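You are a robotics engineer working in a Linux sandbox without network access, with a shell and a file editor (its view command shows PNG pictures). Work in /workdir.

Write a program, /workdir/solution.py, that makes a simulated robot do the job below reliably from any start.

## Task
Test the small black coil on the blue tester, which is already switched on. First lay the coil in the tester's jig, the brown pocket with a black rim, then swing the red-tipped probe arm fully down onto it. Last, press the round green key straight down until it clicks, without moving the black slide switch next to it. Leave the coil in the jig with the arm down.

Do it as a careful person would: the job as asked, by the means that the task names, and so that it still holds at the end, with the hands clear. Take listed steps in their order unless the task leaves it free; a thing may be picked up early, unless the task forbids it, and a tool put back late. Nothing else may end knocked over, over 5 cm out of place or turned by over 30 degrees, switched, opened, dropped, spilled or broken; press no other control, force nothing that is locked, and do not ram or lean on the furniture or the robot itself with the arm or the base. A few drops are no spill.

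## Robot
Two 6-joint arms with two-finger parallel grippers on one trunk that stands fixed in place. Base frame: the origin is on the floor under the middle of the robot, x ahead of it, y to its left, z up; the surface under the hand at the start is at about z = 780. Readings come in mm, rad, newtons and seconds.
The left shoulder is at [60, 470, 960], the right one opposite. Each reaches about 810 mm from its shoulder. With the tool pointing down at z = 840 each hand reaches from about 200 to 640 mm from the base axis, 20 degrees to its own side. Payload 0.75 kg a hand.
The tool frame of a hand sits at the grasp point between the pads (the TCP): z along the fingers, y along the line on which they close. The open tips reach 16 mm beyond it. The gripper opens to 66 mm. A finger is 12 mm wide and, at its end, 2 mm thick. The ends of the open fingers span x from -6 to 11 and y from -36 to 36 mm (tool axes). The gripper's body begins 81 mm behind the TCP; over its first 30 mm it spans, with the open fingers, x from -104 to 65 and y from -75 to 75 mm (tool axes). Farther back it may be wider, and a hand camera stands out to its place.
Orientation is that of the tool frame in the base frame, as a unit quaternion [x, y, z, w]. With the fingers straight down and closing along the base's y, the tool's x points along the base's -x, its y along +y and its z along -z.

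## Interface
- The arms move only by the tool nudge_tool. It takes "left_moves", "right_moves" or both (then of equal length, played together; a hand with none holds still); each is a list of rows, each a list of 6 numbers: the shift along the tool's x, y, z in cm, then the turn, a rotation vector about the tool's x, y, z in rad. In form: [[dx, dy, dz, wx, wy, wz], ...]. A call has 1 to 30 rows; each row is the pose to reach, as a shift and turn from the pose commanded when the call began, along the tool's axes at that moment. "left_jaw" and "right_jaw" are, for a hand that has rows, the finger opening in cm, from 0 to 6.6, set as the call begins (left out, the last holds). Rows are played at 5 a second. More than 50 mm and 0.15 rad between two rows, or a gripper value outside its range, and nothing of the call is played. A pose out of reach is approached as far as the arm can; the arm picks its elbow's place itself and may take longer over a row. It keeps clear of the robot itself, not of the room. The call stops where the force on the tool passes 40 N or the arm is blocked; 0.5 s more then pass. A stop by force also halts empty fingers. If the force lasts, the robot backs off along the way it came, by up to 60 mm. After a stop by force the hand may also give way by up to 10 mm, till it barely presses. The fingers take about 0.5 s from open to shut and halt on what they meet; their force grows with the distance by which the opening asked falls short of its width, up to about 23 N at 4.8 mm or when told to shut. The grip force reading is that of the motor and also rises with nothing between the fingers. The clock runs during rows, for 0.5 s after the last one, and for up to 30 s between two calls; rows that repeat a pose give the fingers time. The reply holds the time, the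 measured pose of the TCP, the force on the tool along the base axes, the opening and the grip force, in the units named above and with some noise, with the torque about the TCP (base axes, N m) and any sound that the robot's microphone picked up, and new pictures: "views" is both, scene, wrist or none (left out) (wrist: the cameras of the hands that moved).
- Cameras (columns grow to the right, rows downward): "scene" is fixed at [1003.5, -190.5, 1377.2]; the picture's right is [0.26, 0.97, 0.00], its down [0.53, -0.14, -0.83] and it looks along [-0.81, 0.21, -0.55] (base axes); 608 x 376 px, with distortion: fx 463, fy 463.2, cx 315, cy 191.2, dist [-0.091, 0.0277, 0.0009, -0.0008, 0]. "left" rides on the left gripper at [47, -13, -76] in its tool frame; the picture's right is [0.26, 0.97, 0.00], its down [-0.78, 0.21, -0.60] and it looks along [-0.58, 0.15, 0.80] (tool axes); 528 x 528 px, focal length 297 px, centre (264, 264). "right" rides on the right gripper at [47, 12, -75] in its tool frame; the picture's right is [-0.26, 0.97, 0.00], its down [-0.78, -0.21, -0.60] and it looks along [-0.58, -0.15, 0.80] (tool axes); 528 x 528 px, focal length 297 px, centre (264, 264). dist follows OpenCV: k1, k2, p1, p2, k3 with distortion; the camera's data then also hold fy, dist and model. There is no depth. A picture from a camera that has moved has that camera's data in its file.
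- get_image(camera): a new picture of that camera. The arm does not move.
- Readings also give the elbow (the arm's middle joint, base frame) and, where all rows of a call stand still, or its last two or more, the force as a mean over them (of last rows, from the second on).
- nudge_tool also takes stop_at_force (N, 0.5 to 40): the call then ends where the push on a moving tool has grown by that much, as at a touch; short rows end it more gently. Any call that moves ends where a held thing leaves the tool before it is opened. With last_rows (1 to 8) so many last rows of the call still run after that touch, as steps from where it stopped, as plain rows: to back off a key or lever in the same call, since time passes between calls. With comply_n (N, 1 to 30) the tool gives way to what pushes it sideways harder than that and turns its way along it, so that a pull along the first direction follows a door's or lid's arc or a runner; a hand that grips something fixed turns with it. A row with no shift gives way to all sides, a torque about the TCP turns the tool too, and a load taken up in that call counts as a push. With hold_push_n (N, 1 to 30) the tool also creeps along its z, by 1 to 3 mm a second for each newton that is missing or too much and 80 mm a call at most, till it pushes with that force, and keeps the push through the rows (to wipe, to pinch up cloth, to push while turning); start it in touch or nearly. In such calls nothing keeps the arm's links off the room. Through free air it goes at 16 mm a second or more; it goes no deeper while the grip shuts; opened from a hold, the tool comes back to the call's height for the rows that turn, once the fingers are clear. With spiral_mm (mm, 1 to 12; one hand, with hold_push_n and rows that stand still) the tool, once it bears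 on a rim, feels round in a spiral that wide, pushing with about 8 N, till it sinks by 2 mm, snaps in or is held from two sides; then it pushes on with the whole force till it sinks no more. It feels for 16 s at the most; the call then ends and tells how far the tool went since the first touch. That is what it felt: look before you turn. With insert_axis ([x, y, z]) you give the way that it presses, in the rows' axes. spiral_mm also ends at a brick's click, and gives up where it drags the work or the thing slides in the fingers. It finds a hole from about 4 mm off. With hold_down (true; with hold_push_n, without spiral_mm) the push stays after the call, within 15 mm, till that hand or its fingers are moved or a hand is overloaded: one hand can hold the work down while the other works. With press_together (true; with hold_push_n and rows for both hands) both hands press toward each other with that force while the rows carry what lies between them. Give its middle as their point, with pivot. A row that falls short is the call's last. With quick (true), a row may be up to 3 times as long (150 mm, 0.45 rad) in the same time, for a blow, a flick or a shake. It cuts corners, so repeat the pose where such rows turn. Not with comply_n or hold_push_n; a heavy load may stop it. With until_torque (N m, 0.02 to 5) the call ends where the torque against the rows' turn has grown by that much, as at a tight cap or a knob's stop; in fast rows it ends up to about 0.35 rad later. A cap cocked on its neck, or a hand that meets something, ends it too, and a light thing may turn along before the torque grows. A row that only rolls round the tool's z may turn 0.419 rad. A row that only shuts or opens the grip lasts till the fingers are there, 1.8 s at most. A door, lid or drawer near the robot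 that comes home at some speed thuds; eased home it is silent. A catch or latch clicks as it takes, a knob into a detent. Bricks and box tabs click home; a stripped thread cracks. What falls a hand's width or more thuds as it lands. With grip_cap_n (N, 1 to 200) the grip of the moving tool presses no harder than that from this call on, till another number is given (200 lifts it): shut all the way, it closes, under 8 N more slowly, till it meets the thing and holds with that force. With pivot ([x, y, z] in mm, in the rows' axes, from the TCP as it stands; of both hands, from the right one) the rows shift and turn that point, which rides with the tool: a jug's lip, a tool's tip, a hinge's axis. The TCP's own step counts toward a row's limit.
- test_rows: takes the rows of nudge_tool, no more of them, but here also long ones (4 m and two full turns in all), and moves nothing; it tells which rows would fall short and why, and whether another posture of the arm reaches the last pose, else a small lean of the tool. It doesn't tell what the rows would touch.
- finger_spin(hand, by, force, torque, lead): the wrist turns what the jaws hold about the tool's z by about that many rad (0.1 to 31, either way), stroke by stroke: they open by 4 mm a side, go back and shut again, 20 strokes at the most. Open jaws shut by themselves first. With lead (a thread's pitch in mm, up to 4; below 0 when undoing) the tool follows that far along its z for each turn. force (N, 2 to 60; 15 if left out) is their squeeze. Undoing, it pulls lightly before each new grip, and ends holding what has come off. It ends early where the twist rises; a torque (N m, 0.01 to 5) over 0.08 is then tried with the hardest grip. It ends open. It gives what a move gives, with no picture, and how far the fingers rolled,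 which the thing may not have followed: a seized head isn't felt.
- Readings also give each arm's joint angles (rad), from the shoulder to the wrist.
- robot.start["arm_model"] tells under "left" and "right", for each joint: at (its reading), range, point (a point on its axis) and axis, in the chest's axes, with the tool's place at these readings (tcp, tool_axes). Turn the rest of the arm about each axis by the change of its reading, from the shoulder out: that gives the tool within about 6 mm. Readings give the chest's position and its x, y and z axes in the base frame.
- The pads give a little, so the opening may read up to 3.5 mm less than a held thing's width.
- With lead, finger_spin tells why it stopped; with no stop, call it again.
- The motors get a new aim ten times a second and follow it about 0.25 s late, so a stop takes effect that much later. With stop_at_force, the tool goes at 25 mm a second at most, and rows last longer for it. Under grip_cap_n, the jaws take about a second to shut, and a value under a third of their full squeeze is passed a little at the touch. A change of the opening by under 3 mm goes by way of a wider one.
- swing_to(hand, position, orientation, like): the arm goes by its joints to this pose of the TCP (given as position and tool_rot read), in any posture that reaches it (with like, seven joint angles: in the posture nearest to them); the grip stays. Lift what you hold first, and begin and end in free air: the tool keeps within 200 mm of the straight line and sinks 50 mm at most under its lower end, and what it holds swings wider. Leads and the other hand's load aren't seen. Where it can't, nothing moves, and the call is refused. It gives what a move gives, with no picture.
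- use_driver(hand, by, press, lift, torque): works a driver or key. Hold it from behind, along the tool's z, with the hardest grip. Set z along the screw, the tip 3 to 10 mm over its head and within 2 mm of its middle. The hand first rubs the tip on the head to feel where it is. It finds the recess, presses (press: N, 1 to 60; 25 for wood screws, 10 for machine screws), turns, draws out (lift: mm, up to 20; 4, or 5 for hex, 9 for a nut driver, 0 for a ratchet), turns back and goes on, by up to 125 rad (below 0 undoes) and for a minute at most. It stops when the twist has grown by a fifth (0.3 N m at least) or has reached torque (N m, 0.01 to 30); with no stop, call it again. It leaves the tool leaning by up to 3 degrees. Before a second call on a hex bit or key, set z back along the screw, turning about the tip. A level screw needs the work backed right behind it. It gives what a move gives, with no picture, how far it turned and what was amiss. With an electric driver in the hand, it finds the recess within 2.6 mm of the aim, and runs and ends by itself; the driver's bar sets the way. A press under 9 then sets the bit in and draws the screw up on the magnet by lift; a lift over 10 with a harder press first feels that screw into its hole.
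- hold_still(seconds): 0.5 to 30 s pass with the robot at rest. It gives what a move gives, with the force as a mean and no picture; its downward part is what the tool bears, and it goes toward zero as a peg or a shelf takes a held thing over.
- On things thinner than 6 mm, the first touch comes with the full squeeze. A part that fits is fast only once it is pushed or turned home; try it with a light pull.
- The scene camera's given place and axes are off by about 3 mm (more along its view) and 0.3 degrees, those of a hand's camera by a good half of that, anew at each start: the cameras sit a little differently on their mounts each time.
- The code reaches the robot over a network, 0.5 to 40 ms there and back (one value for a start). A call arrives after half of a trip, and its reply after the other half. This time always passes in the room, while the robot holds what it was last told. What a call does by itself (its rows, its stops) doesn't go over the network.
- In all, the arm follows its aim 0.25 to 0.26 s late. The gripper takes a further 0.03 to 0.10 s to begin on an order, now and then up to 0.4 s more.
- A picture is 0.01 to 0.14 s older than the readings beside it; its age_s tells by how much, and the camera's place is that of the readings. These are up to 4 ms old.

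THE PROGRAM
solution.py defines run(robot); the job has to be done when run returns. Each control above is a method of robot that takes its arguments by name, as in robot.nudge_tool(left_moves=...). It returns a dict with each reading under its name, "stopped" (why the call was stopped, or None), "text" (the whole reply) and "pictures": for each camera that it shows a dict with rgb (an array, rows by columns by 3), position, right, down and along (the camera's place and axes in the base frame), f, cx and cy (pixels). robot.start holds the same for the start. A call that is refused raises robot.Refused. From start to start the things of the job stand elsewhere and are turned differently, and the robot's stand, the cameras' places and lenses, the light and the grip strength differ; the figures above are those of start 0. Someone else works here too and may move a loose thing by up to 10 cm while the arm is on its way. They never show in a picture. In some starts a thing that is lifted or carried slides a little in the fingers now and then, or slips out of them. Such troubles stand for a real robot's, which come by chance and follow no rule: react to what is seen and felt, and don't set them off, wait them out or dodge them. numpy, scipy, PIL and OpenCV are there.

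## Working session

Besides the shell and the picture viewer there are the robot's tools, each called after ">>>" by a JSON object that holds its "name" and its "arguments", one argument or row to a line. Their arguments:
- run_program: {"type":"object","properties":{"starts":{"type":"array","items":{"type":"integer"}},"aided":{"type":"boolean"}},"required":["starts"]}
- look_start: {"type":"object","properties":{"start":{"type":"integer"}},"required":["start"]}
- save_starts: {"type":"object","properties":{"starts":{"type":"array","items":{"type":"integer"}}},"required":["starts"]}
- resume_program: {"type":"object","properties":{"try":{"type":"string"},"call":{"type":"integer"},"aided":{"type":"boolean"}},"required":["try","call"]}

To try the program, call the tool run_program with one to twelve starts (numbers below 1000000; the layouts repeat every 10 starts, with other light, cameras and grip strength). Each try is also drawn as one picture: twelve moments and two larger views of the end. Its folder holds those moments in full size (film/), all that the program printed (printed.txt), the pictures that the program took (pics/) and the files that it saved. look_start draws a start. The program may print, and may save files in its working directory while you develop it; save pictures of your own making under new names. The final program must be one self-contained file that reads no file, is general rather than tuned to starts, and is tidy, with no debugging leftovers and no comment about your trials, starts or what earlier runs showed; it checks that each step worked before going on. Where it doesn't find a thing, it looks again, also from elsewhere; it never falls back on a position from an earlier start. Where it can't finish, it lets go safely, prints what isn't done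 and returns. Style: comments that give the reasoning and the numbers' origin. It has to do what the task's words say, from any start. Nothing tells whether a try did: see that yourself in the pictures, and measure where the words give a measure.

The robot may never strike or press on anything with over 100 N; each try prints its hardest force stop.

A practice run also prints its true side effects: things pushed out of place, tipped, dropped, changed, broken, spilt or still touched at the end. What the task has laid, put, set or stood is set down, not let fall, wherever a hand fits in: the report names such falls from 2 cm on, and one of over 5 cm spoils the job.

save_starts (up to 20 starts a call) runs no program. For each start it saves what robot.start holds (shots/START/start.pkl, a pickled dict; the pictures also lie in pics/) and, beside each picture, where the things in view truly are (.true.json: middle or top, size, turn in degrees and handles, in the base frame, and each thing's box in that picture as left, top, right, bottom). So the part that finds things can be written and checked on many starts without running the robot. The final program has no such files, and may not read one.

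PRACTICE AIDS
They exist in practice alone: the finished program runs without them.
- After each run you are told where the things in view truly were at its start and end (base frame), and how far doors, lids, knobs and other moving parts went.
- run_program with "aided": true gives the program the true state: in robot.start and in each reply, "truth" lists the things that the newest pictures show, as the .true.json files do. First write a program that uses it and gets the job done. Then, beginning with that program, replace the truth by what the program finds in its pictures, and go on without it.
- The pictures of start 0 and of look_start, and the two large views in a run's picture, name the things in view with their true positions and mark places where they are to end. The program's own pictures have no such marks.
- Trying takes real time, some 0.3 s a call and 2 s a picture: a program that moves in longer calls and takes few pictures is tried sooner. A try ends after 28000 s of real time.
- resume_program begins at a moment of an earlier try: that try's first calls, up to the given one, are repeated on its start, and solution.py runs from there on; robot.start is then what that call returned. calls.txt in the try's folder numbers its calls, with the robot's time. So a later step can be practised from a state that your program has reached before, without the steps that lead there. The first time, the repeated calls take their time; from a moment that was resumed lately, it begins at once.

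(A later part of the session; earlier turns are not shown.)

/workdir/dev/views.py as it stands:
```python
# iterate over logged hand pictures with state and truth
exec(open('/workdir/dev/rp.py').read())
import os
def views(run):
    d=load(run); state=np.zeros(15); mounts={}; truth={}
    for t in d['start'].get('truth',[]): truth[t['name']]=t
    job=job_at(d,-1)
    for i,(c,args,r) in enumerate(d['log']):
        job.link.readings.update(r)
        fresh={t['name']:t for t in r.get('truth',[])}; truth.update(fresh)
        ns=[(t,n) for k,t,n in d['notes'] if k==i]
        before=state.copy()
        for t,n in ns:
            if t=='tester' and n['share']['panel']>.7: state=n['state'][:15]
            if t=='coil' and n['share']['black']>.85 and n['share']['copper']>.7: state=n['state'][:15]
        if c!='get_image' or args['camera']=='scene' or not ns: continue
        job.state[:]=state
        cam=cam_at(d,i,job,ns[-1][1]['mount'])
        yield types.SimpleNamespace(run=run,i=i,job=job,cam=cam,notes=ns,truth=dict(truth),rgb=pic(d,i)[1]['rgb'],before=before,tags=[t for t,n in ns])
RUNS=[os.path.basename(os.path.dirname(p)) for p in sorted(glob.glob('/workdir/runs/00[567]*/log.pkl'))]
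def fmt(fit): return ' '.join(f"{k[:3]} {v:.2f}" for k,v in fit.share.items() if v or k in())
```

```bash
cd /workdir && cat src/e_plan.py src/f_job.py; cat dev/hook.py build.sh
```

```text
# ------------------------------------------------------------------------- planning

MAP_STEP = 5.0
MAP = grid(WORKSPACE, MAP_STEP, TABLE_Z)
# The robot's own platform ends at x = 160, 40 mm over the table; it keeps 20 mm off that.
PLATFORM_X, PLATFORM_TOP = 180.0, 60.0

GRIP_OPENING = 40.0  # 8 mm a side round the block
# Upright, the hand's body would meet the raised probe arm. With the camera toward the
# hinge and this lean it clears it by 30 mm, and the camera looks down into the jig.
JIG_LEAN = 20 * DEG
# The coil is carried as low as the way allows, so that it would not fall far: over the
# bare table, over the tester's controls, or over the cartons. It may slide down by SLIDE.
CARRY_HEIGHTS, SLIDE = (22.0, 68.0, 125.0), 10.0
THRESHOLD = (-105.0, 45.0)  # on the table before the jig: 33 mm from the coil to the case

# The hand closes on the coil's sides for a `turn` of 0 or 180 degrees from the coil's
# axis to the hand's heading, and on its ends for 90 or 270.
Grip = namedtuple("Grip", "arm turn lean")
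# The coil is carried `height` over the table to `goal`; from there into the jig, if so said.
Plan = namedtuple("Plan", "grip height goal into_jig")


def gripping(grip, coil):
    # Low on the block; on its ends, 4 mm over the strip's rivets and the jig's rim.
    height = 5.5 + 1.5 * abs(np.sin(grip.turn))
    return fingertips_at(coil[:3, 3] + height * UP, yaw_of(coil) + grip.turn, grip.lean)


def facing(grip, pose, tester):
    """The coil at this place, turned so that the hand's camera is toward the hinge."""
    return frame(pose[:3, 3], turn((yaw_of(tester) - grip.turn) * UP))


def at_height(pose, height):
    return raised(pose, TABLE_Z + height - pose[2, 3])


def distances(cells):
    """For each cell of the map, the distance to the nearest of these."""
    return MAP_STEP * cv2.distanceTransform(np.uint8(~cells), cv2.DIST_L2, 5)


def wider_than(cells, width):
    square = np.ones((round(width / MAP_STEP),) * 2)
    return cv2.morphologyEx(np.uint8(cells), cv2.MORPH_OPEN, square) > 0


def cell_of(points):
    cells = np.round((points - MAP[0, 0])[..., :2] / MAP_STEP)
    return tuple(np.clip(cells, 0, np.array(MAP.shape[:2]) - 1).astype(int).T)


class Room:
    """What stands on the table, to judge how much room a pose leaves the hand."""

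    def __init__(self, cameras, tester, coil):
        # A cell that any picture shows as bare is bare. A white label is too small to
        # count as table, and a speck of dirt too small to count as a thing.
        at_coil = np.linalg.norm(MAP[..., :2] - coil[:2, 3], axis=-1) < 28
        bare = np.any([wider_than(looks_bare(camera, MAP) | at_coil, 25) for camera in cameras], axis=0)
        clutter = wider_than(~bare, 15)
        # Toward the robot the table ends in a low, straight lip, with nothing beyond.
        rows = (~clutter).mean(axis=1)
        off = (rows < 0.3 * rows.max()) & (np.arange(len(rows)) < rows.argmax())
        edge = MAP[np.flatnonzero(off).max(initial=0), 0, 0]
        local = apply(inverse(tester), MAP)
        self.footing = distances(clutter | (MAP[..., 0] <= edge) | within(local, CASE))
        # Whatever is unknown is taken to be as high as the open cartons.
        self.layers = [(height, distances(cells)) for height, cells in (
            (10, MAP[..., 0] <= edge),
            (PLATFORM_TOP, MAP[..., 0] <= PLATFORM_X),
            (97, clutter & (MAP[..., 0] > edge + 15) & ~within(local, CASE, 12)),
            (CASE_TOP - 2, within(local, CASE)),
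            (50, within(local, (-35, -12, -68, -5))),  # the key and the slide switch
            (80, within(local, (28, 52, 33, 57))),  # the hinge
            (175, within(local, (40, 72, 34, 56))))]  # the raised probe arm

    def round_discs(self, centres, radii):
        """The least level gap from these discs to whatever comes within 5 mm of their height."""
        cells = cell_of(centres)
        return min(np.where(centres[:, 2] < TABLE_Z + height + 5, gaps[cells] - radii, 99).min()
                   for height, gaps in self.layers)

    def round_hand(self, tool, opening):
        # Discs (tool x, y, z, radius) that cover fingers, rail, camera and motor housing.
        discs = np.array([(x, side * (opening / 2 + y), z, radius) for side in (-1, 1)
                          for x, y, z, radius in ((3, 1, 16, 5), (0, 8, -14, 12), (0, 15, -45, 22))]
                         + [(0, y, -81, 25) for y in (-55, 0, 55)]
                         + [(47, 0, -66, 25), (-50, 0, -81, 22), (-82, 0, -81, 22)])
        return self.round_discs(apply(tool, discs[:, :3]), discs[:, 3])

    def round_load(self, grip, coil):
        return min(self.round_hand(gripping(grip, coil), 24),
                   self.round_discs(coil[None, :3, 3] - SLIDE * UP, 20))


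class Planner:
    """Chooses how to take the coil, and where to carry it."""

    def __init__(self, room, tester, arms, placer):
        self.room, self.tester, self.arms, self.placer = room, tester, arms, placer

    def gap(self, grip, coil, spare=15.0):
        """The room round the open hand at the coil; none if the arm does not get there."""
        tool = gripping(grip, coil)
        if grip.arm.posture(raised(tool, 25), spare) is None:
            return -np.inf
        return self.room.round_hand(tool, GRIP_OPENING)

    def height(self, grip, coil, goal):
        """The lowest clear carrying height, or None if the wrist's stop is in the way."""
        ends = [grip.arm.posture(grip.arm.drawn_in(gripping(grip, pose))) for pose in (coil, goal)]
        if ends[0] is None or ends[1] is None or abs(ends[1][5] - ends[0][5]) > np.pi:
            return None
        for height in CARRY_HEIGHTS:
            gaps = [self.room.round_load(grip, at_height(pose, height)) for pose in between(coil, goal)]
            # A tight start need only not get tighter.
            if min(gaps) >= min(8, gaps[0] - 2) and gaps[-1] > 0:
                return height
        return None

    def insertion(self, coil, least_gap, spare):
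        """A plan by which the hand at the jig takes the coil straight there, or None."""
        grips = [Grip(self.placer, turn_, JIG_LEAN) for turn_ in (90 * DEG, 270 * DEG)]
        for grip in sorted(grips, key=lambda g: abs(wrap(yaw_of(coil) + g.turn - yaw_of(self.tester)))):
            if self.gap(grip, coil, spare) > least_gap:
                start = coil if on_tester(coil) else self.tester @ frame((*THRESHOLD, 0))
                goal = facing(grip, start, self.tester)
                height = CARRY_HEIGHTS[1] if on_tester(coil) else self.height(grip, coil, goal)
                if height is not None:
                    return Plan(grip, height, goal, True)
        return None

    def grips(self, coil):
        """The grips that take the coil as it stands, the best first."""
        options = []
        for arm, quarter, lean in product(self.arms, range(4), (0, 20 * DEG)):
            grip = Grip(arm, quarter * np.pi / 2, lean)
            gap = self.gap(grip, coil)
            if gap > -5:  # the discs are some 5 mm fatter than the hand
                # 25 mm of room are plenty; then upright, mid-range and on the sides is best.
                roll = arm.posture(raised(gripping(grip, coil), 25))[5]
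                options.append((min(gap, 25) - 20 * lean - abs(roll) - 2 * (quarter % 2), grip))
        return [grip for _, grip in sorted(options, key=lambda option: -option[0])]

    def handovers(self, grip, coil):
        """Plans to set the coil down where the hand at the jig takes it with ease."""
        threshold = apply(self.tester, (*THRESHOLD, 0))
        points = MAP[::4, ::4][self.room.footing[::4, ::4] > 40]
        points = [point for point in points if apart(point, threshold) < 250]
        # Near the straight way, and rather near its start, where the giver has reach to spare.
        for point in sorted(points, key=lambda p: 1.1 * apart(p, coil[:3, 3]) + apart(p, threshold)):
            # The taker's heading is best between the tester's and its own bearing.
            heading = yaw_of(self.tester) + 0.3 * wrap(self.placer.bearing(point) - yaw_of(self.tester))
            yaw = yaw_of(coil) + wrap(heading + np.pi / 2 - yaw_of(coil), np.pi)
            for swing in (0, 25 * DEG, -25 * DEG, np.pi):
                goal = lying(*point[:2], yaw + swing)
                taken = self.gap(grip, goal, 25) > 15 and self.insertion(goal, 18, 35)
                height = self.height(grip, coil, goal) if taken else None
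                if height is not None:
                    yield height + taken.height, Plan(grip, height, goal, False)
                    break

    def plan(self, coil):
        plan = self.insertion(coil, 0 if on_tester(coil) else 6, 15)
        if plan is not None:
            return plan
        for grip in self.grips(coil):
            options = list(islice(self.handovers(grip, coil), 15))
            if options:
                return min(options, key=lambda option: option[0])[1]
        raise Setback("no hand has the room and the reach to move the coil")


# -------------------------------------------------------------------------- the job

# Views that together cover all that the hands reach.
SURVEY = [np.array([x, y, TABLE_Z]) for x, y in (
    (330, -200), (300, 0), (330, 200), (520, 300), (520, 0), (520, -300), (280, -400), (280, 400))]
# The jig leaves the coil 3.5 mm a side along it and 4.5 across, and its rim is 3 mm high.
# The fingers open only on a coil well within that.
IN_JIG, CENTRED = np.array([3.4, 4.4, 2.2]), np.array([2.2, 3.0])
RELEASE_OPENING = 34.0  # keeps the fingertips inside the jig's rim
ROUNDS = 16  # the job takes five without setbacks


class Job:
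    def __init__(self, robot):
        self.link, self.estimate = Link(robot), Estimate()
        self.arms = [Arm(self.link, side, self.estimate.state[SLOTS[side]])
                     for side in ("left", "right")]
        self.arm = None  # the one that has the table to itself
        self.grip = self.held = None  # how it holds the coil, and the coil's pose in the hand
        self.trail = []  # the coil's poses since it was taken up
        self.last_seen = []
        self.seated = self.probe_down = self.pressed = False

    def to_do(self):
        """The steps that are not done, in their order."""
        steps = ((self.seated, self.lay_coil, "the coil is not in the jig"),
                 (self.probe_down, self.lower_probe, "the probe arm is not down on the coil"),
                 (self.pressed, self.press_key, "the green key is not pressed"))
        return [(step, lack) for done, step, lack in steps if not done]

    # ---- taking turns and looking

    def nearest(self, point):
        return min(self.arms, key=lambda arm: apart(arm.shoulder, point))

    @property
    def placer(self):
        return self.nearest(self.estimate.seat[:3, 3])

    def look_over(self, arm, point):
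        """Give an arm the table, and take a picture of a point from high up."""
        if self.arm is not arm:
            for other in self.arms:
                if other is not arm:
                    other.park()
            self.arm = arm
        if arm.opening < FULL_OPENING - 5:
            arm.grip(FULL_OPENING)
        arm.travel(arm.overview(point))
        return arm.look()

    def look_over_tester(self, arm):
        """This picture calibrates the arm, so it comes before all else that the arm does."""
        camera = self.look_over(arm, apply(self.estimate.tester, CASE_TOP * UP))
        self.estimate.see_tester(camera)
        return camera

    def find_tester(self):
        self.estimate.find_tester(Camera(self.link.picture("scene")), spread=6)
        for point in SURVEY:
            if self.estimate.tester_known:
                return
            self.estimate.find_tester(self.look_over(self.nearest(point), point), spread=20)
        if not self.estimate.tester_known:
            raise Setback("the tester is nowhere to be seen")

    def find_coil(self):
        """Look at likely places, then all over the table. Gives the coil and the pictures."""
        views, ready = [Camera(self.link.picture("scene"))], None
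        likely = [point for point in spot_dark_blocks(views[0])
                  if not within(apply(inverse(self.estimate.tester), point), CASE)][:3]
        for point in self.last_seen + likely + SURVEY:
            # A leaning hand reaches 620 mm from its shoulder; the one at the jig goes first.
            arm = self.placer if apart(point, self.placer.shoulder) < 620 else self.nearest(point)
            if arm is not ready:
                views.append(self.look_over_tester(arm))
                ready, angle = arm, self.estimate.see_probe(views[-1])
                if angle is not None and angle < PROBE_UP - 15 * DEG:
                    self.swing_probe(PROBE_UP)
                    raise Setback("the probe arm was in the way and had to be raised")
            views.append(self.look_over(arm, point))
            coil = self.estimate.find_coil(views[-1])
            if coil is not None:
                self.last_seen = [coil[:3, 3]]
                return coil, views
        raise Setback("the coil is nowhere to be seen")

    # ---- handling the coil

    def pick(self, grip, coil):
        """Take the coil, looking again at each stage of the way down."""
        arm, planned = grip.arm, coil
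        if arm is not self.arm:
            self.look_over_tester(arm)
        arm.grip(GRIP_OPENING)
        arm.travel(arm.drawn_in(raised(gripping(grip, coil), 70)))
        for height in (25, 0, 0):
            camera = arm.look()
            if on_tester(coil):
                self.estimate.see_tester(camera)
            coil = self.estimate.see_coil(camera, coil, 20)
            if (coil is None or apart(coil[:3, 3], planned[:3, 3]) > 20
                    or abs(wrap(yaw_of(coil) - yaw_of(planned))) > 25 * DEG):
                raise Setback("the coil is no longer where it was")
            arm.settle(raised(gripping(grip, coil), height))
        arm.grip(0)
        if not 18 < arm.opening < 26:  # the block is 23 to 24 mm wide, and the pads give
            raise Setback(f"the fingers shut to {arm.opening:.0f} mm, which is not the coil")
        self.grip, self.held, self.trail = grip, inverse(arm.pose()) @ coil, [coil]
        self.held[1, 3] = 0  # the pads have centred it

    def holding_at(self, coil):
        """The tool's pose that puts the coil's underside there, however it has slid."""
        tool = gripping(self.grip, coil)
        return frame(coil[:3, 3] - (tool @ self.held)[:3, 3]) @ tool

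    def check_hold(self):
        """Feel and see whether the coil is still held, and how. Gives the picture."""
        camera = self.arm.look()
        if self.arm.opening < 15:
            raise Setback("the coil has slipped out of the fingers")
        self.held = see_held(camera, self.held)
        return camera

    def carry(self, *goals):
        way = [pose for first, last in zip([self.trail[-1], *goals], goals)
               for pose in between(first, last)[1:]]
        self.arm.move(*[self.arm.drawn_in(self.holding_at(pose)) for pose in way])
        self.trail += way
        return self.check_hold()

    def set_down(self, coil):
        # 4 mm too far makes sure of the touch; the soft joints turn that into a few newtons.
        self.arm.move(self.holding_at(raised(coil, -4)), step=4, push=0)

    def release(self):
        self.held = None
        self.arm.grip(RELEASE_OPENING)
        self.arm.move(self.arm.drawn_in(raised(self.arm.pose(), 45)), step=12)

    def let_go(self):
        """Free the hand, taking the coil back if it is still held, and raise it clear."""
        arm = self.arm
        if arm is None:
            return
        if self.held is not None and arm.opening < 15:  # it fell about here
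            self.last_seen = [at_height(arm.pose() @ self.held, 0)[:3, 3]]
        elif self.held is not None and self.trail:
            way, self.trail = self.trail, []
            arm.move(*[arm.drawn_in(self.holding_at(pose)) for pose in way[:0:-1]],
                     self.holding_at(raised(way[0], 12)))
            self.set_down(way[0])
        self.held = None
        if 10 < arm.opening < RELEASE_OPENING - 3:  # they are round something
            self.release()
        way = arm.above(arm.pose())
        if way:
            arm.move(*way)

    # ---- step 1

    def lay_coil(self):
        """Carry the coil into the jig, or to where the hand at the jig can take it."""
        coil, views = self.find_coil()
        if on_tester(coil) and self.confirm_seated():
            return
        tester = self.estimate.tester
        plan = Planner(Room(views, tester, coil), tester, self.arms, self.placer).plan(coil)
        note_plan(plan)
        self.pick(plan.grip, coil)
        self.carry(at_height(self.trail[0], plan.height))
        taken = self.held
        self.carry(at_height(plan.goal, plan.height))
        if plan.into_jig:
            # More than half of the block's height out of the pads is too weak a hold.
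            if np.linalg.norm(self.held[:3, 3] - taken[:3, 3]) > 6:
                raise Setback("the coil has slid in the fingers")
            self.insert()
        else:
            self.arm.move(self.holding_at(raised(plan.goal, 12)))
            self.set_down(plan.goal)
            self.release()
            self.last_seen = [plan.goal[:3, 3]]

    def insert(self):
        """Lift the coil over the case and lower it into the jig, aiming by the pictures."""
        arm, estimate = self.arm, self.estimate

        def seat(height):
            return raised(facing(self.grip, estimate.seat, estimate.tester), height)

        camera = self.carry(at_height(self.trail[-1], CARRY_HEIGHTS[1]), seat(26))
        estimate.see_tester(camera)
        for _ in range(6):
            arm.move(self.holding_at(seat(10)), step=6)
            estimate.see_tester(self.check_hold())
            self.set_down(seat(0))
            estimate.see_tester(self.check_hold())
            note_off(estimate.off_seat(arm.pose() @ self.held))
            if (estimate.off_seat(arm.pose() @ self.held)[:2] < CENTRED).all():
                self.release()
                self.last_seen = [estimate.seat[:3, 3]]
                self.see_seated(arm.look())
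                return
        raise Setback("the coil does not go into the middle of the jig")

    def see_seated(self, camera):
        self.estimate.see_tester(camera)
        coil = self.estimate.see_coil(camera, self.estimate.seat, 8)
        self.seated = coil is not None and bool((self.estimate.off_seat(coil) < IN_JIG).all()
                                                and abs(wrap(yaw_of(coil) - yaw_of(self.estimate.seat))) < 15 * DEG)
        return self.seated

    def confirm_seated(self):
        """Look into the jig from close by."""
        if self.arm is not self.placer:
            self.look_over_tester(self.placer)
        above_jig = self.estimate.seat[:3, 3] + 60 * UP
        self.arm.travel(self.arm.drawn_in(fingertips_at(above_jig, yaw_of(self.estimate.tester), JIG_LEAN)))
        return self.see_seated(self.arm.look())

    # ---- step 2

    def pinching(self, angle, back=0.0):
        """The tool's pose with the pads on the red tip's sides, or `back` mm short of that."""
        # The hand leans back from the raised arm, and stands up as that comes down, so
        # that its body stays clear of the arm. The pads reach 4 mm past the tip's middle.
        tester, lean = self.estimate.tester, 5 * DEG + 45 * DEG * angle / PROBE_UP
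        middle = apply(tester @ probe_pose(angle), np.mean(RED_TIP, axis=1))
        return fingertips_at(middle, yaw_of(tester), lean) @ frame((0, 0, 4 - back))

    def probe_angle(self, camera):
        self.estimate.see_tester(camera)
        angle = self.estimate.see_probe(camera)
        if angle is None:
            raise Setback("the probe arm's red tip is not to be seen")
        return np.clip(angle, 0, PROBE_UP)

    def swing_probe(self, goal):
        """Lead the probe arm by its tip to one of its ends; tells whether it stays there."""
        arm = self.placer
        angle = self.probe_angle(self.look_over_tester(arm))
        arm.grip(GRIP_OPENING)
        arm.travel(arm.drawn_in(self.pinching(angle, 70)))
        for back in (30, 0):
            camera = arm.look()
            angle = self.probe_angle(camera)
            if goal == 0 and angle > 60 * DEG and not self.see_seated(camera):
                raise Setback("the coil is no longer in the jig")
            arm.settle(self.pinching(angle, back))
        arm.grip(0, cap=6)  # lightly, so that the tip can turn between the pads
        if not 14 < arm.opening < 21:  # the tip is 18 mm wide
            raise Setback(f"the fingers shut to {arm.opening:.0f} mm, which is not the red tip")
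        # In rows of 5 degrees, easing home over the last 20, and 3 beyond to be sure.
        onward, rest = np.sign(goal - angle), abs(goal - angle) / DEG
        short = [*np.arange(rest - 5, 20, -5), *np.arange(min(rest, 20), -3.1, -1)]
        arm.move(*[self.pinching(goal - onward * degrees * DEG) for degrees in short], push=0)
        self.release()
        # On a coil that is 3 mm too high it would stop 3 degrees short.
        return abs(self.probe_angle(arm.look()) - goal) < 3 * DEG

    def lower_probe(self):
        self.probe_down = self.swing_probe(0.0)
        if not self.probe_down:
            raise Setback("the probe arm is not fully down")

    # ---- step 3

    def press_key(self):
        """Press the key with the shut fingertips, harder each time, till it clicks."""
        def over(height, lean):
            tester = self.estimate.tester
            return fingertips_at(apply(tester, KEY + height * UP), yaw_of(tester), lean)

        # As upright as the reach allows; the motion is straight down at any lean.
        options = product((0, 10 * DEG, 20 * DEG, 30 * DEG), sorted(self.arms, key=lambda a: a is not self.arm))
        lean, arm = next(((lean, arm) for lean, arm in options
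                          if arm.posture(over(20, lean)) is not None), (None, None))
        if arm is None:
            raise Setback("no hand reaches the key")
        self.look_over_tester(arm)
        arm.grip(GRIP_OPENING)
        arm.travel(arm.drawn_in(over(50, lean)))
        self.estimate.see_tester(arm.look())
        arm.settle(over(18, lean))
        self.estimate.see_tester(arm.look())
        arm.grip(0)
        self.link.heard = ""
        arm.settle(over(6, lean))
        for push in (2, 5, 9, 14):
            if "click" not in self.link.heard:
                arm.move(over(-4, lean), step=2, push=push)  # the key's travel is under 4 mm
        self.pressed = "click" in self.link.heard
        arm.move(over(20, lean), step=6)
        if not self.pressed:
            raise Setback("the key did not click")


def run(robot):
    job = Job(robot)
    for rounds_left in range(ROUNDS, -1, -1):
        try:
            job.let_go()
            if not job.to_do() or rounds_left == 0:
                for arm in job.arms:
                    arm.park()
                break
            if not job.estimate.tester_known:
                job.find_tester()
            job.to_do()[0][0]()
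        except (Setback, robot.Refused) as why:
            print(f"Setback: {why}.")
    for _, lack in job.to_do():
        print(f"Not done: {lack}.")


# ---- development hook
import pickle, traceback, builtins
np.set_printoptions(precision=2, suppress=True, linewidth=170)
_LOG, _NOTES, _TXT = [], [], []
def _p(*a): _TXT.append(' '.join(str(x) for x in a))
def print(*a): _p('>>', *a)
def note(tag, camera, fit, pose=None):
    if tag == 'coil' and fit.share['core'] + fit.share['copper'] < 1.3: return
    _p(f'  [{len(_LOG)}] {tag}', fit.matched, {k: round(float(v), 2) for k, v in fit.share.items() if v},
          '' if pose is None else (pose[:3, 3], turn_vector(pose[:3, :3]) / DEG), fit.state[:1] / DEG if tag == 'probe' else '')
    _NOTES.append((len(_LOG) - 1, tag, dict(pose=camera.pose, mount=getattr(camera, 'mount', None), state=fit.state, obj=pose, share=fit.share)))
def note_plan(p): _p('  PLAN', p.grip.arm.side, round(p.grip.turn / DEG), round(p.grip.lean / DEG), 'h', p.height, 'goal', p.goal[:3, 3], round(yaw_of(p.goal) / DEG), p.into_jig)
def note_off(o): _p('  OFF', o)
_call = Link.call
def _logged(self, control, **a):
    r = _call(self, control, **a); _LOG.append((control, a, r))
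    extra = [l for l in r['text'].split('\n') if not l.startswith(('t:', 'left', 'right', 'chest'))] if control != 'get_image' else []
    if extra or r['stopped']: _p(f'  [{len(_LOG)}] !!', r['stopped'], extra)
    return r
Link.call = _logged
_move = Arm.move
def _mv(self, *poses, **k):
    try: return _move(self, *poses, **k)
    finally: _p(f'  [{len(_LOG)}] t={self.link.readings["t"]} {self.side} to', apply(poses[-1], FINGERTIP).round(0), 'miss', (apply(self.pose(), FINGERTIP) - apply(poses[-1], FINGERTIP)).round(1), 'F', self.read('ft_force'), 'w', self.opening)
Arm.move = _mv
_run = run
def run(robot):
    try: _run(robot)
    except Exception: _p(traceback.format_exc()); builtins.print('EXC', traceback.format_exc()[-300:])
    finally:
        pickle.dump(dict(start=robot.start, log=_LOG, notes=_NOTES), open('log.pkl', 'wb'))
        open('log.txt', 'w').write('\n'.join(_TXT) + '\n')
#!/bin/bash
cd /workdir; cat src/[a-z]_*.py > solution.py
[ "$1" = dev ] && cat dev/hook.py >> solution.py
python3 -c "import ast;ast.parse(open('solution.py').read())"
```

```bash
cd /workdir && ./build.sh dev && ls runs && cat dev/ov.py dev/t_stress.py
```

```text
002_start0
003_start6
004_start21
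004_start3
005_start0
006_start0
007_start1
007_start2
007_start3
007_start4
007_start5
007_start7
007_start8
007_start9
008_start2
# overlay the logged fits: ov.py RUN first last [scale] [crop]
exec(open('/workdir/dev/rp.py').read())
d=load(sys.argv[1]); a,b=int(sys.argv[2]),int(sys.argv[3]); sc=float(sys.argv[4]) if len(sys.argv)>4 else 1; crop=int(sys.argv[5]) if len(sys.argv)>5 else None
ims=[]; state=np.zeros(15)
for i,(c,args,r) in enumerate(d['log']):
    ns=[(t,n) for k,t,n in d['notes'] if k==i]
    for t,n in ns:
        if t in('tester','coil','jig'): state=n['state'][:15]
    if c!='get_image' or not a<=i+1<=b: continue
    job=job_at(d,i,state); cam=cam_at(d,i,job,ns[-1][1]['mount'] if ns else None); items=[]
    for t,n in ns:
        if t=='tester': items.append((job.estimate.tester,tester_outline))
        if t in('coil','jig'): items.append((n['obj'],coil_outline))
        if t=='held': items.append((cam.pose@inverse(cam.mount)@n['obj'],coil_outline))
        if t=='probe': items.append((job.estimate.tester@probe_pose(n['state'][0])@frame(n['state'][1:4]),red_tip_outline))
    im=draw(pic(d,i)[1]['rgb'],cam,items,sc,crop if items else None)
    if crop and not items: im=cv2.resize(im,(crop,crop))
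    cv2.putText(im,str(i+1),(5,20),0,.7,(255,255,0),2); ims.append(im)
sheet(ims,min(len(ims),int(sys.argv[6]) if len(sys.argv)>6 else 3))
exec(open('/workdir/dev/views.py').read())
from multiprocessing import Pool
def work(run):
    vs=[]
    for v in views(run):
        vs.append(v.cam)
        if len(vs)==2: break
    job=v.job; E=job.estimate; n=[n for t,n in v.notes if t=='coil'][-1]; coil=lying(*n['obj'][:2,3],yaw_of(n['obj']))
    cams=[Camera(load(run)['start']['pictures']['scene'])]+vs
    room=Room(cams,E.tester,coil); pl=Planner(room,E.tester,job.arms,job.placer)
    H=np.zeros(MAP.shape[:2])
    for h,g in sorted(room.layers,key=lambda l:l[0]): H[g==0]=h
    im=cv2.applyColorMap(np.uint8(H*1.4),cv2.COLORMAP_JET)[...,::-1].copy(); im[H==0]=200
    im=cv2.resize(im,None,fx=5,fy=5,interpolation=cv2.INTER_NEAREST)
    P=lambda q: tuple(int(5*c+2) for c in cell_of(q)[::-1])
    rng=np.random.default_rng(1); k=0; out=[]; T=[]
    while k<45:
        a=rng.uniform(0,2*np.pi); c=lying(*(coil[:2,3]+rng.uniform(50,100)*np.array([np.cos(a),np.sin(a)])),rng.uniform(-3.14,3.14))
        if room.footing[cell_of(c[:3,3])]<18: continue
        k+=1; t0=time.time()
        try:
            p=pl.plan(c); g=pl.gap(p.grip,c); col=(0,0,0) if p.height==22 else (255,128,0) if p.height==68 else (255,0,255)
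            cv2.line(im,P(c[:3,3]),P(p.goal[:3,3]),col if not p.into_jig else (255,255,255),1); cv2.circle(im,P(c[:3,3]),3,col,-1)
            if g<3: cv2.circle(im,P(c[:3,3]),7,(255,255,0),1)
        except Setback as e:
            cv2.circle(im,P(c[:3,3]),6,(255,0,0),-1); out.append((c[:2,3].round(),round(yaw_of(c)/DEG),len(pl.grips(c)),room.footing[cell_of(c[:3,3])]))
        T.append(time.time()-t0)
    im=np.ascontiguousarray(im[:480,230:-370]); cv2.putText(im,run,(5,20),0,.6,(0,0,0),2)
    print(run,'fail',out,'max t',round(max(T),1)); return im
with Pool(2) as p: sheet(p.map(work,RUNS[1:]),3)
```

>>> {"name": "run_program", "arguments": {
  "starts": [0,1],
  "aided": true
}}

```text
start 0: the program ran to its end; ended at 239 s after 172 calls; force stops 0; side effects: none; picture: runs/009_start0/film.png
truly, at the start (base frame, mm): pulser coil middle [469.0, -238.0, 790.0], turned 68.0 degrees; tester jig top [457.0, 115.0, 822.0], turned -90.0 degrees; probe arm middle [526.0, 115.0, 910.0], turned to 105.0 degrees (shut 0.0, open 105.0); test key middle [447.0, 12.0, 824.0], slid to -0.0 (shut 0.0, open 4.0); tester switch middle [450.0, 55.0, 825.0], slid to 16.0 (shut 0.0, open 16.0); coil tester middle [471.0, 70.0, 818.0], turned -90.0 degrees; label-side dust flap middle [555.0, -38.0, 834.0], turned to -11.5 degrees (shut 90.0, open 0.0); far-side dust flap middle [564.0, -87.0, 834.0], turned to -6.1 degrees (shut 90.0, open 0.0); label-side dust flap middle [566.0, -134.0, 834.0], turned to -11.9 degrees (shut 90.0, open 0.0); lid tuck middle [591.0, -20.0, 873.0], turned to 15.3 degrees (shut 90.0, open 0.0); lid tuck middle [605.0, -106.0, 871.0], turned to 15.3 degrees (shut 90.0, open 0.0); far-side dust flap middle [565.0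, 9.0, 834.0], turned to -14.8 degrees (shut 90.0, open 0.0); carton lid middle [586.0, -19.0, 847.0], turned to -14.3 degrees (shut 90.0, open 0.0); carton lid middle [595.0, -107.0, 845.0], turned to -24.4 degrees (shut 90.0, open 0.0); bottom tuck middle [535.0, -200.0, 789.0], turned to 0.0 degrees (shut 90.0, open 0.0); open carton middle [565.0, -110.0, 802.0], turned -84.0 degrees
truly, at the end (base frame, mm): pulser coil middle [457.0, 114.0, 832.0], turned 89.0 degrees; tester jig top [458.0, 113.0, 822.0], turned -90.0 degrees; probe arm middle [450.0, 113.0, 850.0], turned to -0.0 degrees (shut 0.0, open 105.0); test key middle [447.0, 10.0, 824.0], slid to -0.0 (shut 0.0, open 4.0); lid middle [350.0, 590.0, 990.0], turned -90.0 degrees; water bottle middle [350.0, 590.0, 886.0], turned -90.0 degrees; top far-side dust flap middle [551.0, -348.0, 822.0], turned to 9.0 degrees (shut 90.0, open 0.0); top far-side dust flap middle [552.0, -347.0, 819.0], turned to 4.5 degrees (shut 90.0, open 0.0); top far-side dust flap middle [552.0, -346.0, 815.0], turned to -0.0 degrees (shut 90.0, open 0.0); folding carton middle [561.0, -379.0, 821.0], turned 19.0 degrees; folding carton middle [559.0, -378.0, 816.0], turned 16.0 degrees; top far-side dust flap middle [548.0, -352.0, 804.0], turned to -0.0 degrees (shut 90.0, open 0.0); folding carton middle [559.0, -380.0, 814.0], turned 16.0 degrees; folding carton middle [559.0, -381.0, 811.0], turned 18.0 degrees; folding carton middle [559.0, -382.0, 805.0], turned 21.0 degrees; folding carton middle [558.0, -385.0, 800.0], turned 21.0 degrees
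truly, parts that move: probe arm turns from 0 (shut) to 105 (open) degrees: 105 at the start, -0.2 to 105 on the way, -0 at the end; test key slides from 0 (shut) to 4 (open) mm: -0 at the start, -0 to 4 on the way, -0 at the end; tester switch slides from 0 (shut) to 16 (open) mm: 16 at the start, 16 to 16 on the way, 16 at the end; label-side dust flap turns from 90 (shut) to 0 (open) degrees: -11.5 at the start, -11.5 to -11.5 on the way, -11.5 at the end; far-side dust flap turns from 90 (shut) to 0 (open) degrees: -6.1 at the start, -6.1 to -6.1 on the way, -6.1 at the end; label-side dust flap turns from 90 (shut) to 0 (open) degrees: -11.9 at the start, -11.9 to -11.9 on the way, -11.9 at the end; lid tuck turns from 90 (shut) to 0 (open) degrees: 15.3 at the start, 15.3 to 15.3 on the way, 15.3 at the end; lid tuck turns from 90 (shut) to 0 (open) degrees: 15.3 at the start, 15.3 to 15.3 on the way, 15.3 at the end

start 1: the program ran to its end; ended at 68 s after 67 calls; force stops 0; side effects: none; picture: runs/009_start1/film.png
truly, at the start (base frame, mm): pulser coil middle [277.0, -114.0, 790.0], turned 38.0 degrees; tester jig top [407.0, 65.0, 822.0], turned -90.0 degrees; probe arm middle [476.0, 65.0, 910.0], turned to 105.0 degrees (shut 0.0, open 105.0); test key middle [397.0, -38.0, 824.0], slid to -0.0 (shut 0.0, open 4.0); tester switch middle [400.0, 5.0, 825.0], slid to 16.0 (shut 0.0, open 16.0); label-side dust flap middle [505.0, -88.0, 834.0], turned to -11.5 degrees (shut 90.0, open 0.0); far-side dust flap middle [514.0, -137.0, 834.0], turned to -6.1 degrees (shut 90.0, open 0.0); lid tuck middle [541.0, -70.0, 873.0], turned to 15.3 degrees (shut 90.0, open 0.0); label-side dust flap middle [516.0, -184.0, 834.0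], turned to -11.9 degrees (shut 90.0, open 0.0); lid tuck middle [555.0, -156.0, 871.0], turned to 15.3 degrees (shut 90.0, open 0.0); carton lid middle [536.0, -69.0, 847.0], turned to -14.3 degrees (shut 90.0, open 0.0); carton lid middle [545.0, -157.0, 845.0], turned to -24.4 degrees (shut 90.0, open 0.0); far-side dust flap middle [515.0, -41.0, 834.0], turned to -14.8 degrees (shut 90.0, open 0.0); coil tester middle [421.0, 20.0, 818.0], turned -90.0 degrees; open carton middle [515.0, -160.0, 802.0], turned -84.0 degrees; open carton middle [510.0, -65.0, 802.0], turned -99.0 degrees
truly, at the end (base frame, mm): pulser coil middle [407.0, 63.0, 832.0], turned 91.0 degrees; tester jig top [407.0, 65.0, 822.0], turned -90.0 degrees; probe arm middle [476.0, 65.0, 910.0], turned to 105.0 degrees (shut 0.0, open 105.0); test key middle [397.0, -38.0, 824.0], slid to -0.0 (shut 0.0, open 4.0); lid middle [300.0, 540.0, 990.0], turned -90.0 degrees; water bottle middle [300.0, 540.0, 886.0], turned -90.0 degrees; top far-side dust flap middle [501.0, -398.0, 822.0], turned to 9.0 degrees (shut 90.0, open 0.0); top far-side dust flap middle [502.0, -397.0, 819.0], turned to 4.5 degrees (shut 90.0, open 0.0); top far-side dust flap middle [502.0, -396.0, 815.0], turned to -0.0 degrees (shut 90.0, open 0.0); top far-side dust flap middle [498.0, -402.0, 804.0], turned to -0.0 degrees (shut 90.0, open 0.0); folding carton middle [511.0, -429.0, 821.0], turned 19.0 degrees; folding carton middle [510.0, -429.0, 819.0], turned 16.0 degrees; folding carton middle [509.0, -428.0, 816.0], turned 16.0 degrees; top tuck middle [529.0, -348.0, 830.0], turned to 12.0 degrees (shut 90.0, open 0.0); folding carton middle [509.0, -430.0, 814.0], turned 16.0 degrees; folding carton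 middle [509.0, -431.0, 811.0], turned 18.0 degrees
truly, parts that move: probe arm turns from 0 (shut) to 105 (open) degrees: 105 at the start, 105 to 105 on the way, 105 at the end; test key slides from 0 (shut) to 4 (open) mm: -0 at the start, -0 to -0 on the way, -0 at the end; tester switch slides from 0 (shut) to 16 (open) mm: 16 at the start, 16 to 16 on the way, 16 at the end; label-side dust flap turns from 90 (shut) to 0 (open) degrees: -11.5 at the start, -11.5 to -11.5 on the way, -11.5 at the end; far-side dust flap turns from 90 (shut) to 0 (open) degrees: -6.1 at the start, -6.1 to -6.1 on the way, -6.1 at the end; lid tuck turns from 90 (shut) to 0 (open) degrees: 15.3 at the start, 15.3 to 15.3 on the way, 15.3 at the end; label-side dust flap turns from 90 (shut) to 0 (open) degrees: -11.9 at the start, -11.9 to -11.9 on the way, -11.9 at the end; lid tuck turns from 90 (shut) to 0 (open) degrees: 15.3 at the start, 15.3 to 15.3 on the way, 15.3 at the end
```

```bash
cd /workdir && cat runs/009_start1/log.txt | cut -c1-220; cat runs/009_start1/printed.txt
```

```text
  [3] t=3.2 left to [ 300.  376. 1020.] miss [-2.5 -0.6  2. ] F [10.9 -4.   4.4] w 66.0
  [4] t=5.3 right to [ 371.  -51. 1020.] miss [-0.5  0.1  0.5] F [-11.3 -15.8  -5.7] w 66.0
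  [5] tester 177 {'panel': 1.0, 'display': 1.0, 'jig': 1.0, 'key': 1.0}  
  [5] probe 42 {'red': 1.0}  [104.44]
  [6] t=6.8 right to [ 267. -133. 1020.] miss [2.  0.3 0.1] F [ 9.4 14.6  3.7] w 66.0
  [7] coil 103 {'black': 1.0, 'brass': 1.0, 'copper': 1.0, 'core': 1.0} (array([ 275.43, -119.9 ,  779.96]), array([ 0.07, -0.13, 37.38])) 
  PLAN left 270 20 h 22.0 goal [318.63  62.45 780.  ] 90 True
  [8] t=11.4 right to [ 300. -376. 1020.] miss [-2.4  0.5  1.6] F [11.5  4.8  4.1] w 66.0
  [9] t=13.8 left to [ 387.   62. 1020.] miss [-0.6  1.9  0. ] F [-11.6  15.2  -7.4] w 66.0
  [10] tester 177 {'panel': 1.0, 'display': 1.0, 'jig': 1.0, 'key': 1.0}  
  [13] t=22.9 left to [ 275. -120.  857.] miss [ 0.9  1.4 -3.3] F [ 2.9 -3.1  4.9] w 40.0
  [14] coil 82 {'black': 1.0, 'brass': 0.37, 'copper': 0.9, 'core': 1.0} (array([ 277.94, -111.51,  779.88]), array([ 0.17,  0.56, 37.82])) 
  [15] t=24.6 left to [ 278. -112.  812.] miss [-0.3  1.4 -3.2] F [ 0.4 -3.4  4.8] w 40.0
  [16] t=25.3 left to [ 278. -112.  812.] miss [-0.4  1.9 -5.2] F [  5.1 -17.5  -3. ] w 40.0
  [17] t=26.1 left to [ 278. -112.  812.] miss [ 0.1 -1.3 -0.5] F [-2.1  5.4 -5.1] w 40.0
  [18] coil 81 {'black': 1.0, 'brass': 0.27, 'copper': 0.9, 'core': 1.0} (array([ 277.21, -111.1 ,  779.93]), array([-0.12, -0.17, 37.62])) 
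  [19] t=27.4 left to [ 277. -111.  787.] miss [ 0.6  0.9 -1.2] F [ 1.8 -5.2  7.7] w 39.8
  [20] coil 77 {'black': 0.98, 'brass': 0.25, 'copper': 0.85, 'core': 0.92} (array([ 276.6 , -111.31,  779.92]), array([-0.46, -0.24, 37.6 ])) 
  [22] t=30.2 left to [ 276. -111.  808.] miss [ 1.2  1.7 -9.3] F [ 0.4  0.1 -8. ] w 22.4
  [23] held 56 {'black': 1.0, 'brass': 0.55, 'copper': 0.83, 'core': 1.0} (array([ 3.26,  0.08, 21.62]), array([-117.57,  117.64,  -19.53])) 
  [24] t=33.2 left to [317.  63. 807.] miss [-1.6  1.  -4. ] F [  5.6 -13.8  -7.9] w 22.4
  [25] held 59 {'black': 1.0, 'brass': 0.55, 'copper': 0.86, 'core': 1.0} (array([ 3.27,  0.1 , 22.07]), array([-117.63,  117.26,  -19.29])) 
  [26] t=35.5 left to [406.  65. 854.] miss [-0.8 -0.7 -1.4] F [-10.4  14.4   0.5] w 22.4
  [27] held 54 {'black': 0.94, 'brass': 0.27, 'copper': 0.86, 'core': 1.0} (array([ 2.28,  0.25, 23.68]), array([-117.52,  117.14,  -19.05])) 
  [27] tester 102 {'panel': 1.0, 'display': 1.0, 'jig': 1.23, 'key': 1.0}  
  [28] t=36.8 left to [405.  67. 839.] miss [-1.   0.8 -1.1] F [ 4.2 -7.7  2.4] w 22.4
  [29] held 52 {'black': 0.94, 'brass': 0.18, 'copper': 1.0, 'core': 1.0} (array([ 2.57,  0.39, 23.83]), array([-117.15,  117.3 ,  -19.33])) 
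  [29] tester 90 {'panel': 1.0, 'display': 1.0, 'jig': 0.83, 'key': 1.0}  
  [30] t=38.4 left to [404.  67. 826.] miss [-0.3  0.3  0.7] F [ 0.7 -1.2  7.2] w 22.4
  [31] held 39 {'black': 0.68, 'copper': 0.67, 'core': 1.0} (array([ 2.45,  0.34, 24.44]), array([-118.15,  117.97,  -18.89])) 
  [31] tester 70 {'panel': 1.0, 'display': 1.0, 'jig': 0.72, 'key': 1.0}  
  OFF [0.42 0.16 3.88]
  [33] t=41.6 left to [404.  67. 872.] miss [ 0.1 -0.5 -3.7] F [ 0.4  0.1 -8.5] w 33.6
  [34] tester 118 {'panel': 1.0, 'display': 1.0, 'jig': 0.75, 'key': 1.0}  
  [34] coil 47 {'black': 0.09, 'brass': 0.5, 'copper': 0.9, 'core': 1.0} (array([407.17,  63.39, 822.37]), array([-7.02,  2.21, 90.42])) 
  [35] t=43.9 left to [ 404.   68. 1020.] miss [ 0.7 -0.2 -4.5] F [-8.9 15.1 -7. ] w 33.6
  [37] t=49.7 left to [ 384.   66. 1020.] miss [-0.  -0.1 -4.9] F [ 14.3 -19.3   4.9] w 65.6
  [38] tester 174 {'panel': 1.0, 'display': 1.0, 'jig': 0.87, 'key': 1.0}  
  [38] tester 174 {'panel': 1.0, 'display': 1.0, 'jig': 0.87, 'key': 1.0}  
  [38] probe 19 {'red': 0.46}  [38.46]
>> Setback: the probe arm's red tip is not to be seen.
  [39] t=50.8 left to [ 384.   65. 1020.] miss [-0.7  0.2 -3.5] F [ 10.7 -13.9   3.7] w 65.6
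  [40] tester 173 {'panel': 1.0, 'display': 1.0, 'jig': 0.85, 'key': 1.0}  
  [40] tester 174 {'panel': 1.0, 'display': 1.0, 'jig': 0.87, 'key': 1.0}  
  [40] probe 20 {'red': 0.48}  [38.29]
>> Setback: the probe arm's red tip is not to be seen.
  [41] t=51.9 left to [ 384.   65. 1020.] miss [-0.5 -0.1 -5.5] F [ 13.3 -16.8   4.3] w 65.6
  [42] tester 174 {'panel': 1.0, 'display': 1.0, 'jig': 0.87, 'key': 1.0}  
  [42] tester 174 {'panel': 1.0, 'display': 1.0, 'jig': 0.87, 'key': 1.0}  
  [42] probe 19 {'red': 0.46}  [38.29]
>> Setback: the probe arm's red tip is not to be seen.
  [43] t=53.0 left to [ 384.   65. 1020.] miss [-0.6 -0.1  0.7] F [-2.   3.2 -7.7] w 65.6
  [44] tester 174 {'panel': 1.0, 'display': 1.0, 'jig': 0.87, 'key': 1.0}  
  [44] tester 174 {'panel': 1.0, 'display': 1.0, 'jig': 0.87, 'key': 1.0}  
  [44] probe 21 {'red': 0.51}  [38.6]
>> Setback: the probe arm's red tip is not to be seen.
  [45] t=54.1 left to [ 384.   65. 1020.] miss [-0.  -0.3 -2.5] F [ 12.3 -17.2   6.1] w 65.6
  [46] tester 174 {'panel': 1.0, 'display': 1.0, 'jig': 0.87, 'key': 1.0}  
  [46] tester 174 {'panel': 1.0, 'display': 1.0, 'jig': 0.87, 'key': 1.0}  
  [46] probe 22 {'red': 0.54}  [38.48]
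>> Setback: the probe arm's red tip is not to be seen.
  [47] t=55.2 left to [ 385.   65. 1020.] miss [-0.1 -0.5 -0.3] F [ 4.4 -6.3 -0.4] w 65.6
  [48] tester 174 {'panel': 1.0, 'display': 1.0, 'jig': 0.87, 'key': 1.0}  
  [48] tester 174 {'panel': 1.0, 'display': 1.0, 'jig': 0.87, 'key': 1.0}  
  [48] probe 20 {'red': 0.48}  [38.48]
>> Setback: the probe arm's red tip is not to be seen.
  [49] t=56.3 left to [ 385.   65. 1020.] miss [ 0.3 -0.2 -0.8] F [ 2.8 -4.2 -2.3] w 65.6
  [50] tester 174 {'panel': 1.0, 'display': 1.0, 'jig': 0.87, 'key': 1.0}  
  [50] tester 174 {'panel': 1.0, 'display': 1.0, 'jig': 0.87, 'key': 1.0}  
  [50] probe 19 {'red': 0.45}  [38.53]
>> Setback: the probe arm's red tip is not to be seen.
  [51] t=57.4 left to [ 385.   65. 1020.] miss [-0.3  0.  -1.2] F [ 11.5 -16.6   5.4] w 65.6
  [52] tester 174 {'panel': 1.0, 'display': 1.0, 'jig': 0.87, 'key': 1.0}  
  [52] tester 174 {'panel': 1.0, 'display': 1.0, 'jig': 0.87, 'key': 1.0}  
  [52] probe 18 {'red': 0.44}  [38.49]
>> Setback: the probe arm's red tip is not to be seen.
  [53] t=58.5 left to [ 385.   65. 1020.] miss [ 0.9 -1.2  1.7] F [-2.5  0.8 -7.5] w 65.6
  [54] tester 173 {'panel': 1.0, 'display': 1.0, 'jig': 0.85, 'key': 1.0}  
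  [54] tester 173 {'panel': 1.0, 'display': 1.0, 'jig': 0.85, 'key': 1.0}  
  [54] probe 21 {'red': 0.5}  [38.58]
>> Setback: the probe arm's red tip is not to be seen.
  [55] t=59.6 left to [ 385.   65. 1020.] miss [ 0.5 -0.3 -0.1] F [ 11.8 -15.6   6.6] w 65.6
  [56] tester 174 {'panel': 1.0, 'display': 1.0, 'jig': 0.87, 'key': 1.0}  
  [56] tester 174 {'panel': 1.0, 'display': 1.0, 'jig': 0.87, 'key': 1.0}  
  [56] probe 21 {'red': 0.5}  [38.61]
>> Setback: the probe arm's red tip is not to be seen.
  [57] t=60.7 left to [ 385.   65. 1020.] miss [-0.   0.6  0.2] F [ 6.7 -8.3  1.4] w 65.6
  [58] tester 174 {'panel': 1.0, 'display': 1.0, 'jig': 0.87, 'key': 1.0}  
  [58] tester 174 {'panel': 1.0, 'display': 1.0, 'jig': 0.87, 'key': 1.0}  
  [58] probe 20 {'red': 0.49}  [38.5]
>> Setback: the probe arm's red tip is not to be seen.
  [59] t=61.7 left to [ 385.   65. 1020.] miss [-1.2  0.9  0.2] F [-3.3  4.7 -7.5] w 65.6
  [60] tester 174 {'panel': 1.0, 'display': 1.0, 'jig': 0.87, 'key': 1.0}  
  [60] tester 174 {'panel': 1.0, 'display': 1.0, 'jig': 0.87, 'key': 1.0}  
  [60] probe 20 {'red': 0.49}  [38.41]
>> Setback: the probe arm's red tip is not to be seen.
  [61] t=62.8 left to [ 385.   65. 1020.] miss [-0.7  0.5 -2.5] F [ 2.  -1.4  6. ] w 65.6
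  [62] tester 174 {'panel': 1.0, 'display': 1.0, 'jig': 0.87, 'key': 1.0}  
  [62] tester 174 {'panel': 1.0, 'display': 1.0, 'jig': 0.87, 'key': 1.0}  
  [62] probe 19 {'red': 0.46}  [38.47]
>> Setback: the probe arm's red tip is not to be seen.
  [63] t=63.8 left to [ 385.   65. 1020.] miss [ 0.8 -1.1 -0.2] F [ 0.   1.8 -6.8] w 65.6
  [64] tester 173 {'panel': 1.0, 'display': 1.0, 'jig': 0.85, 'key': 1.0}  
  [64] tester 173 {'panel': 1.0, 'display': 1.0, 'jig': 0.85, 'key': 1.0}  
  [64] probe 20 {'red': 0.48}  [38.55]
>> Setback: the probe arm's red tip is not to be seen.
  [65] t=64.9 left to [ 385.   65. 1020.] miss [ 0.5 -0.1 -3.6] F [ 10.2 -12.3   2.1] w 65.6
  [66] tester 174 {'panel': 1.0, 'display': 1.0, 'jig': 0.87, 'key': 1.0}  
  [66] tester 174 {'panel': 1.0, 'display': 1.0, 'jig': 0.87, 'key': 1.0}  
  [66] probe 20 {'red': 0.48}  [38.54]
>> Setback: the probe arm's red tip is not to be seen.
  [67] t=67.5 left to [ 300.  376. 1020.] miss [-2.2 -1.8  0.7] F [10.2 -4.5  2.4] w 65.6
>> Not done: the probe arm is not down on the coil.
>> Not done: the green key is not pressed.
```

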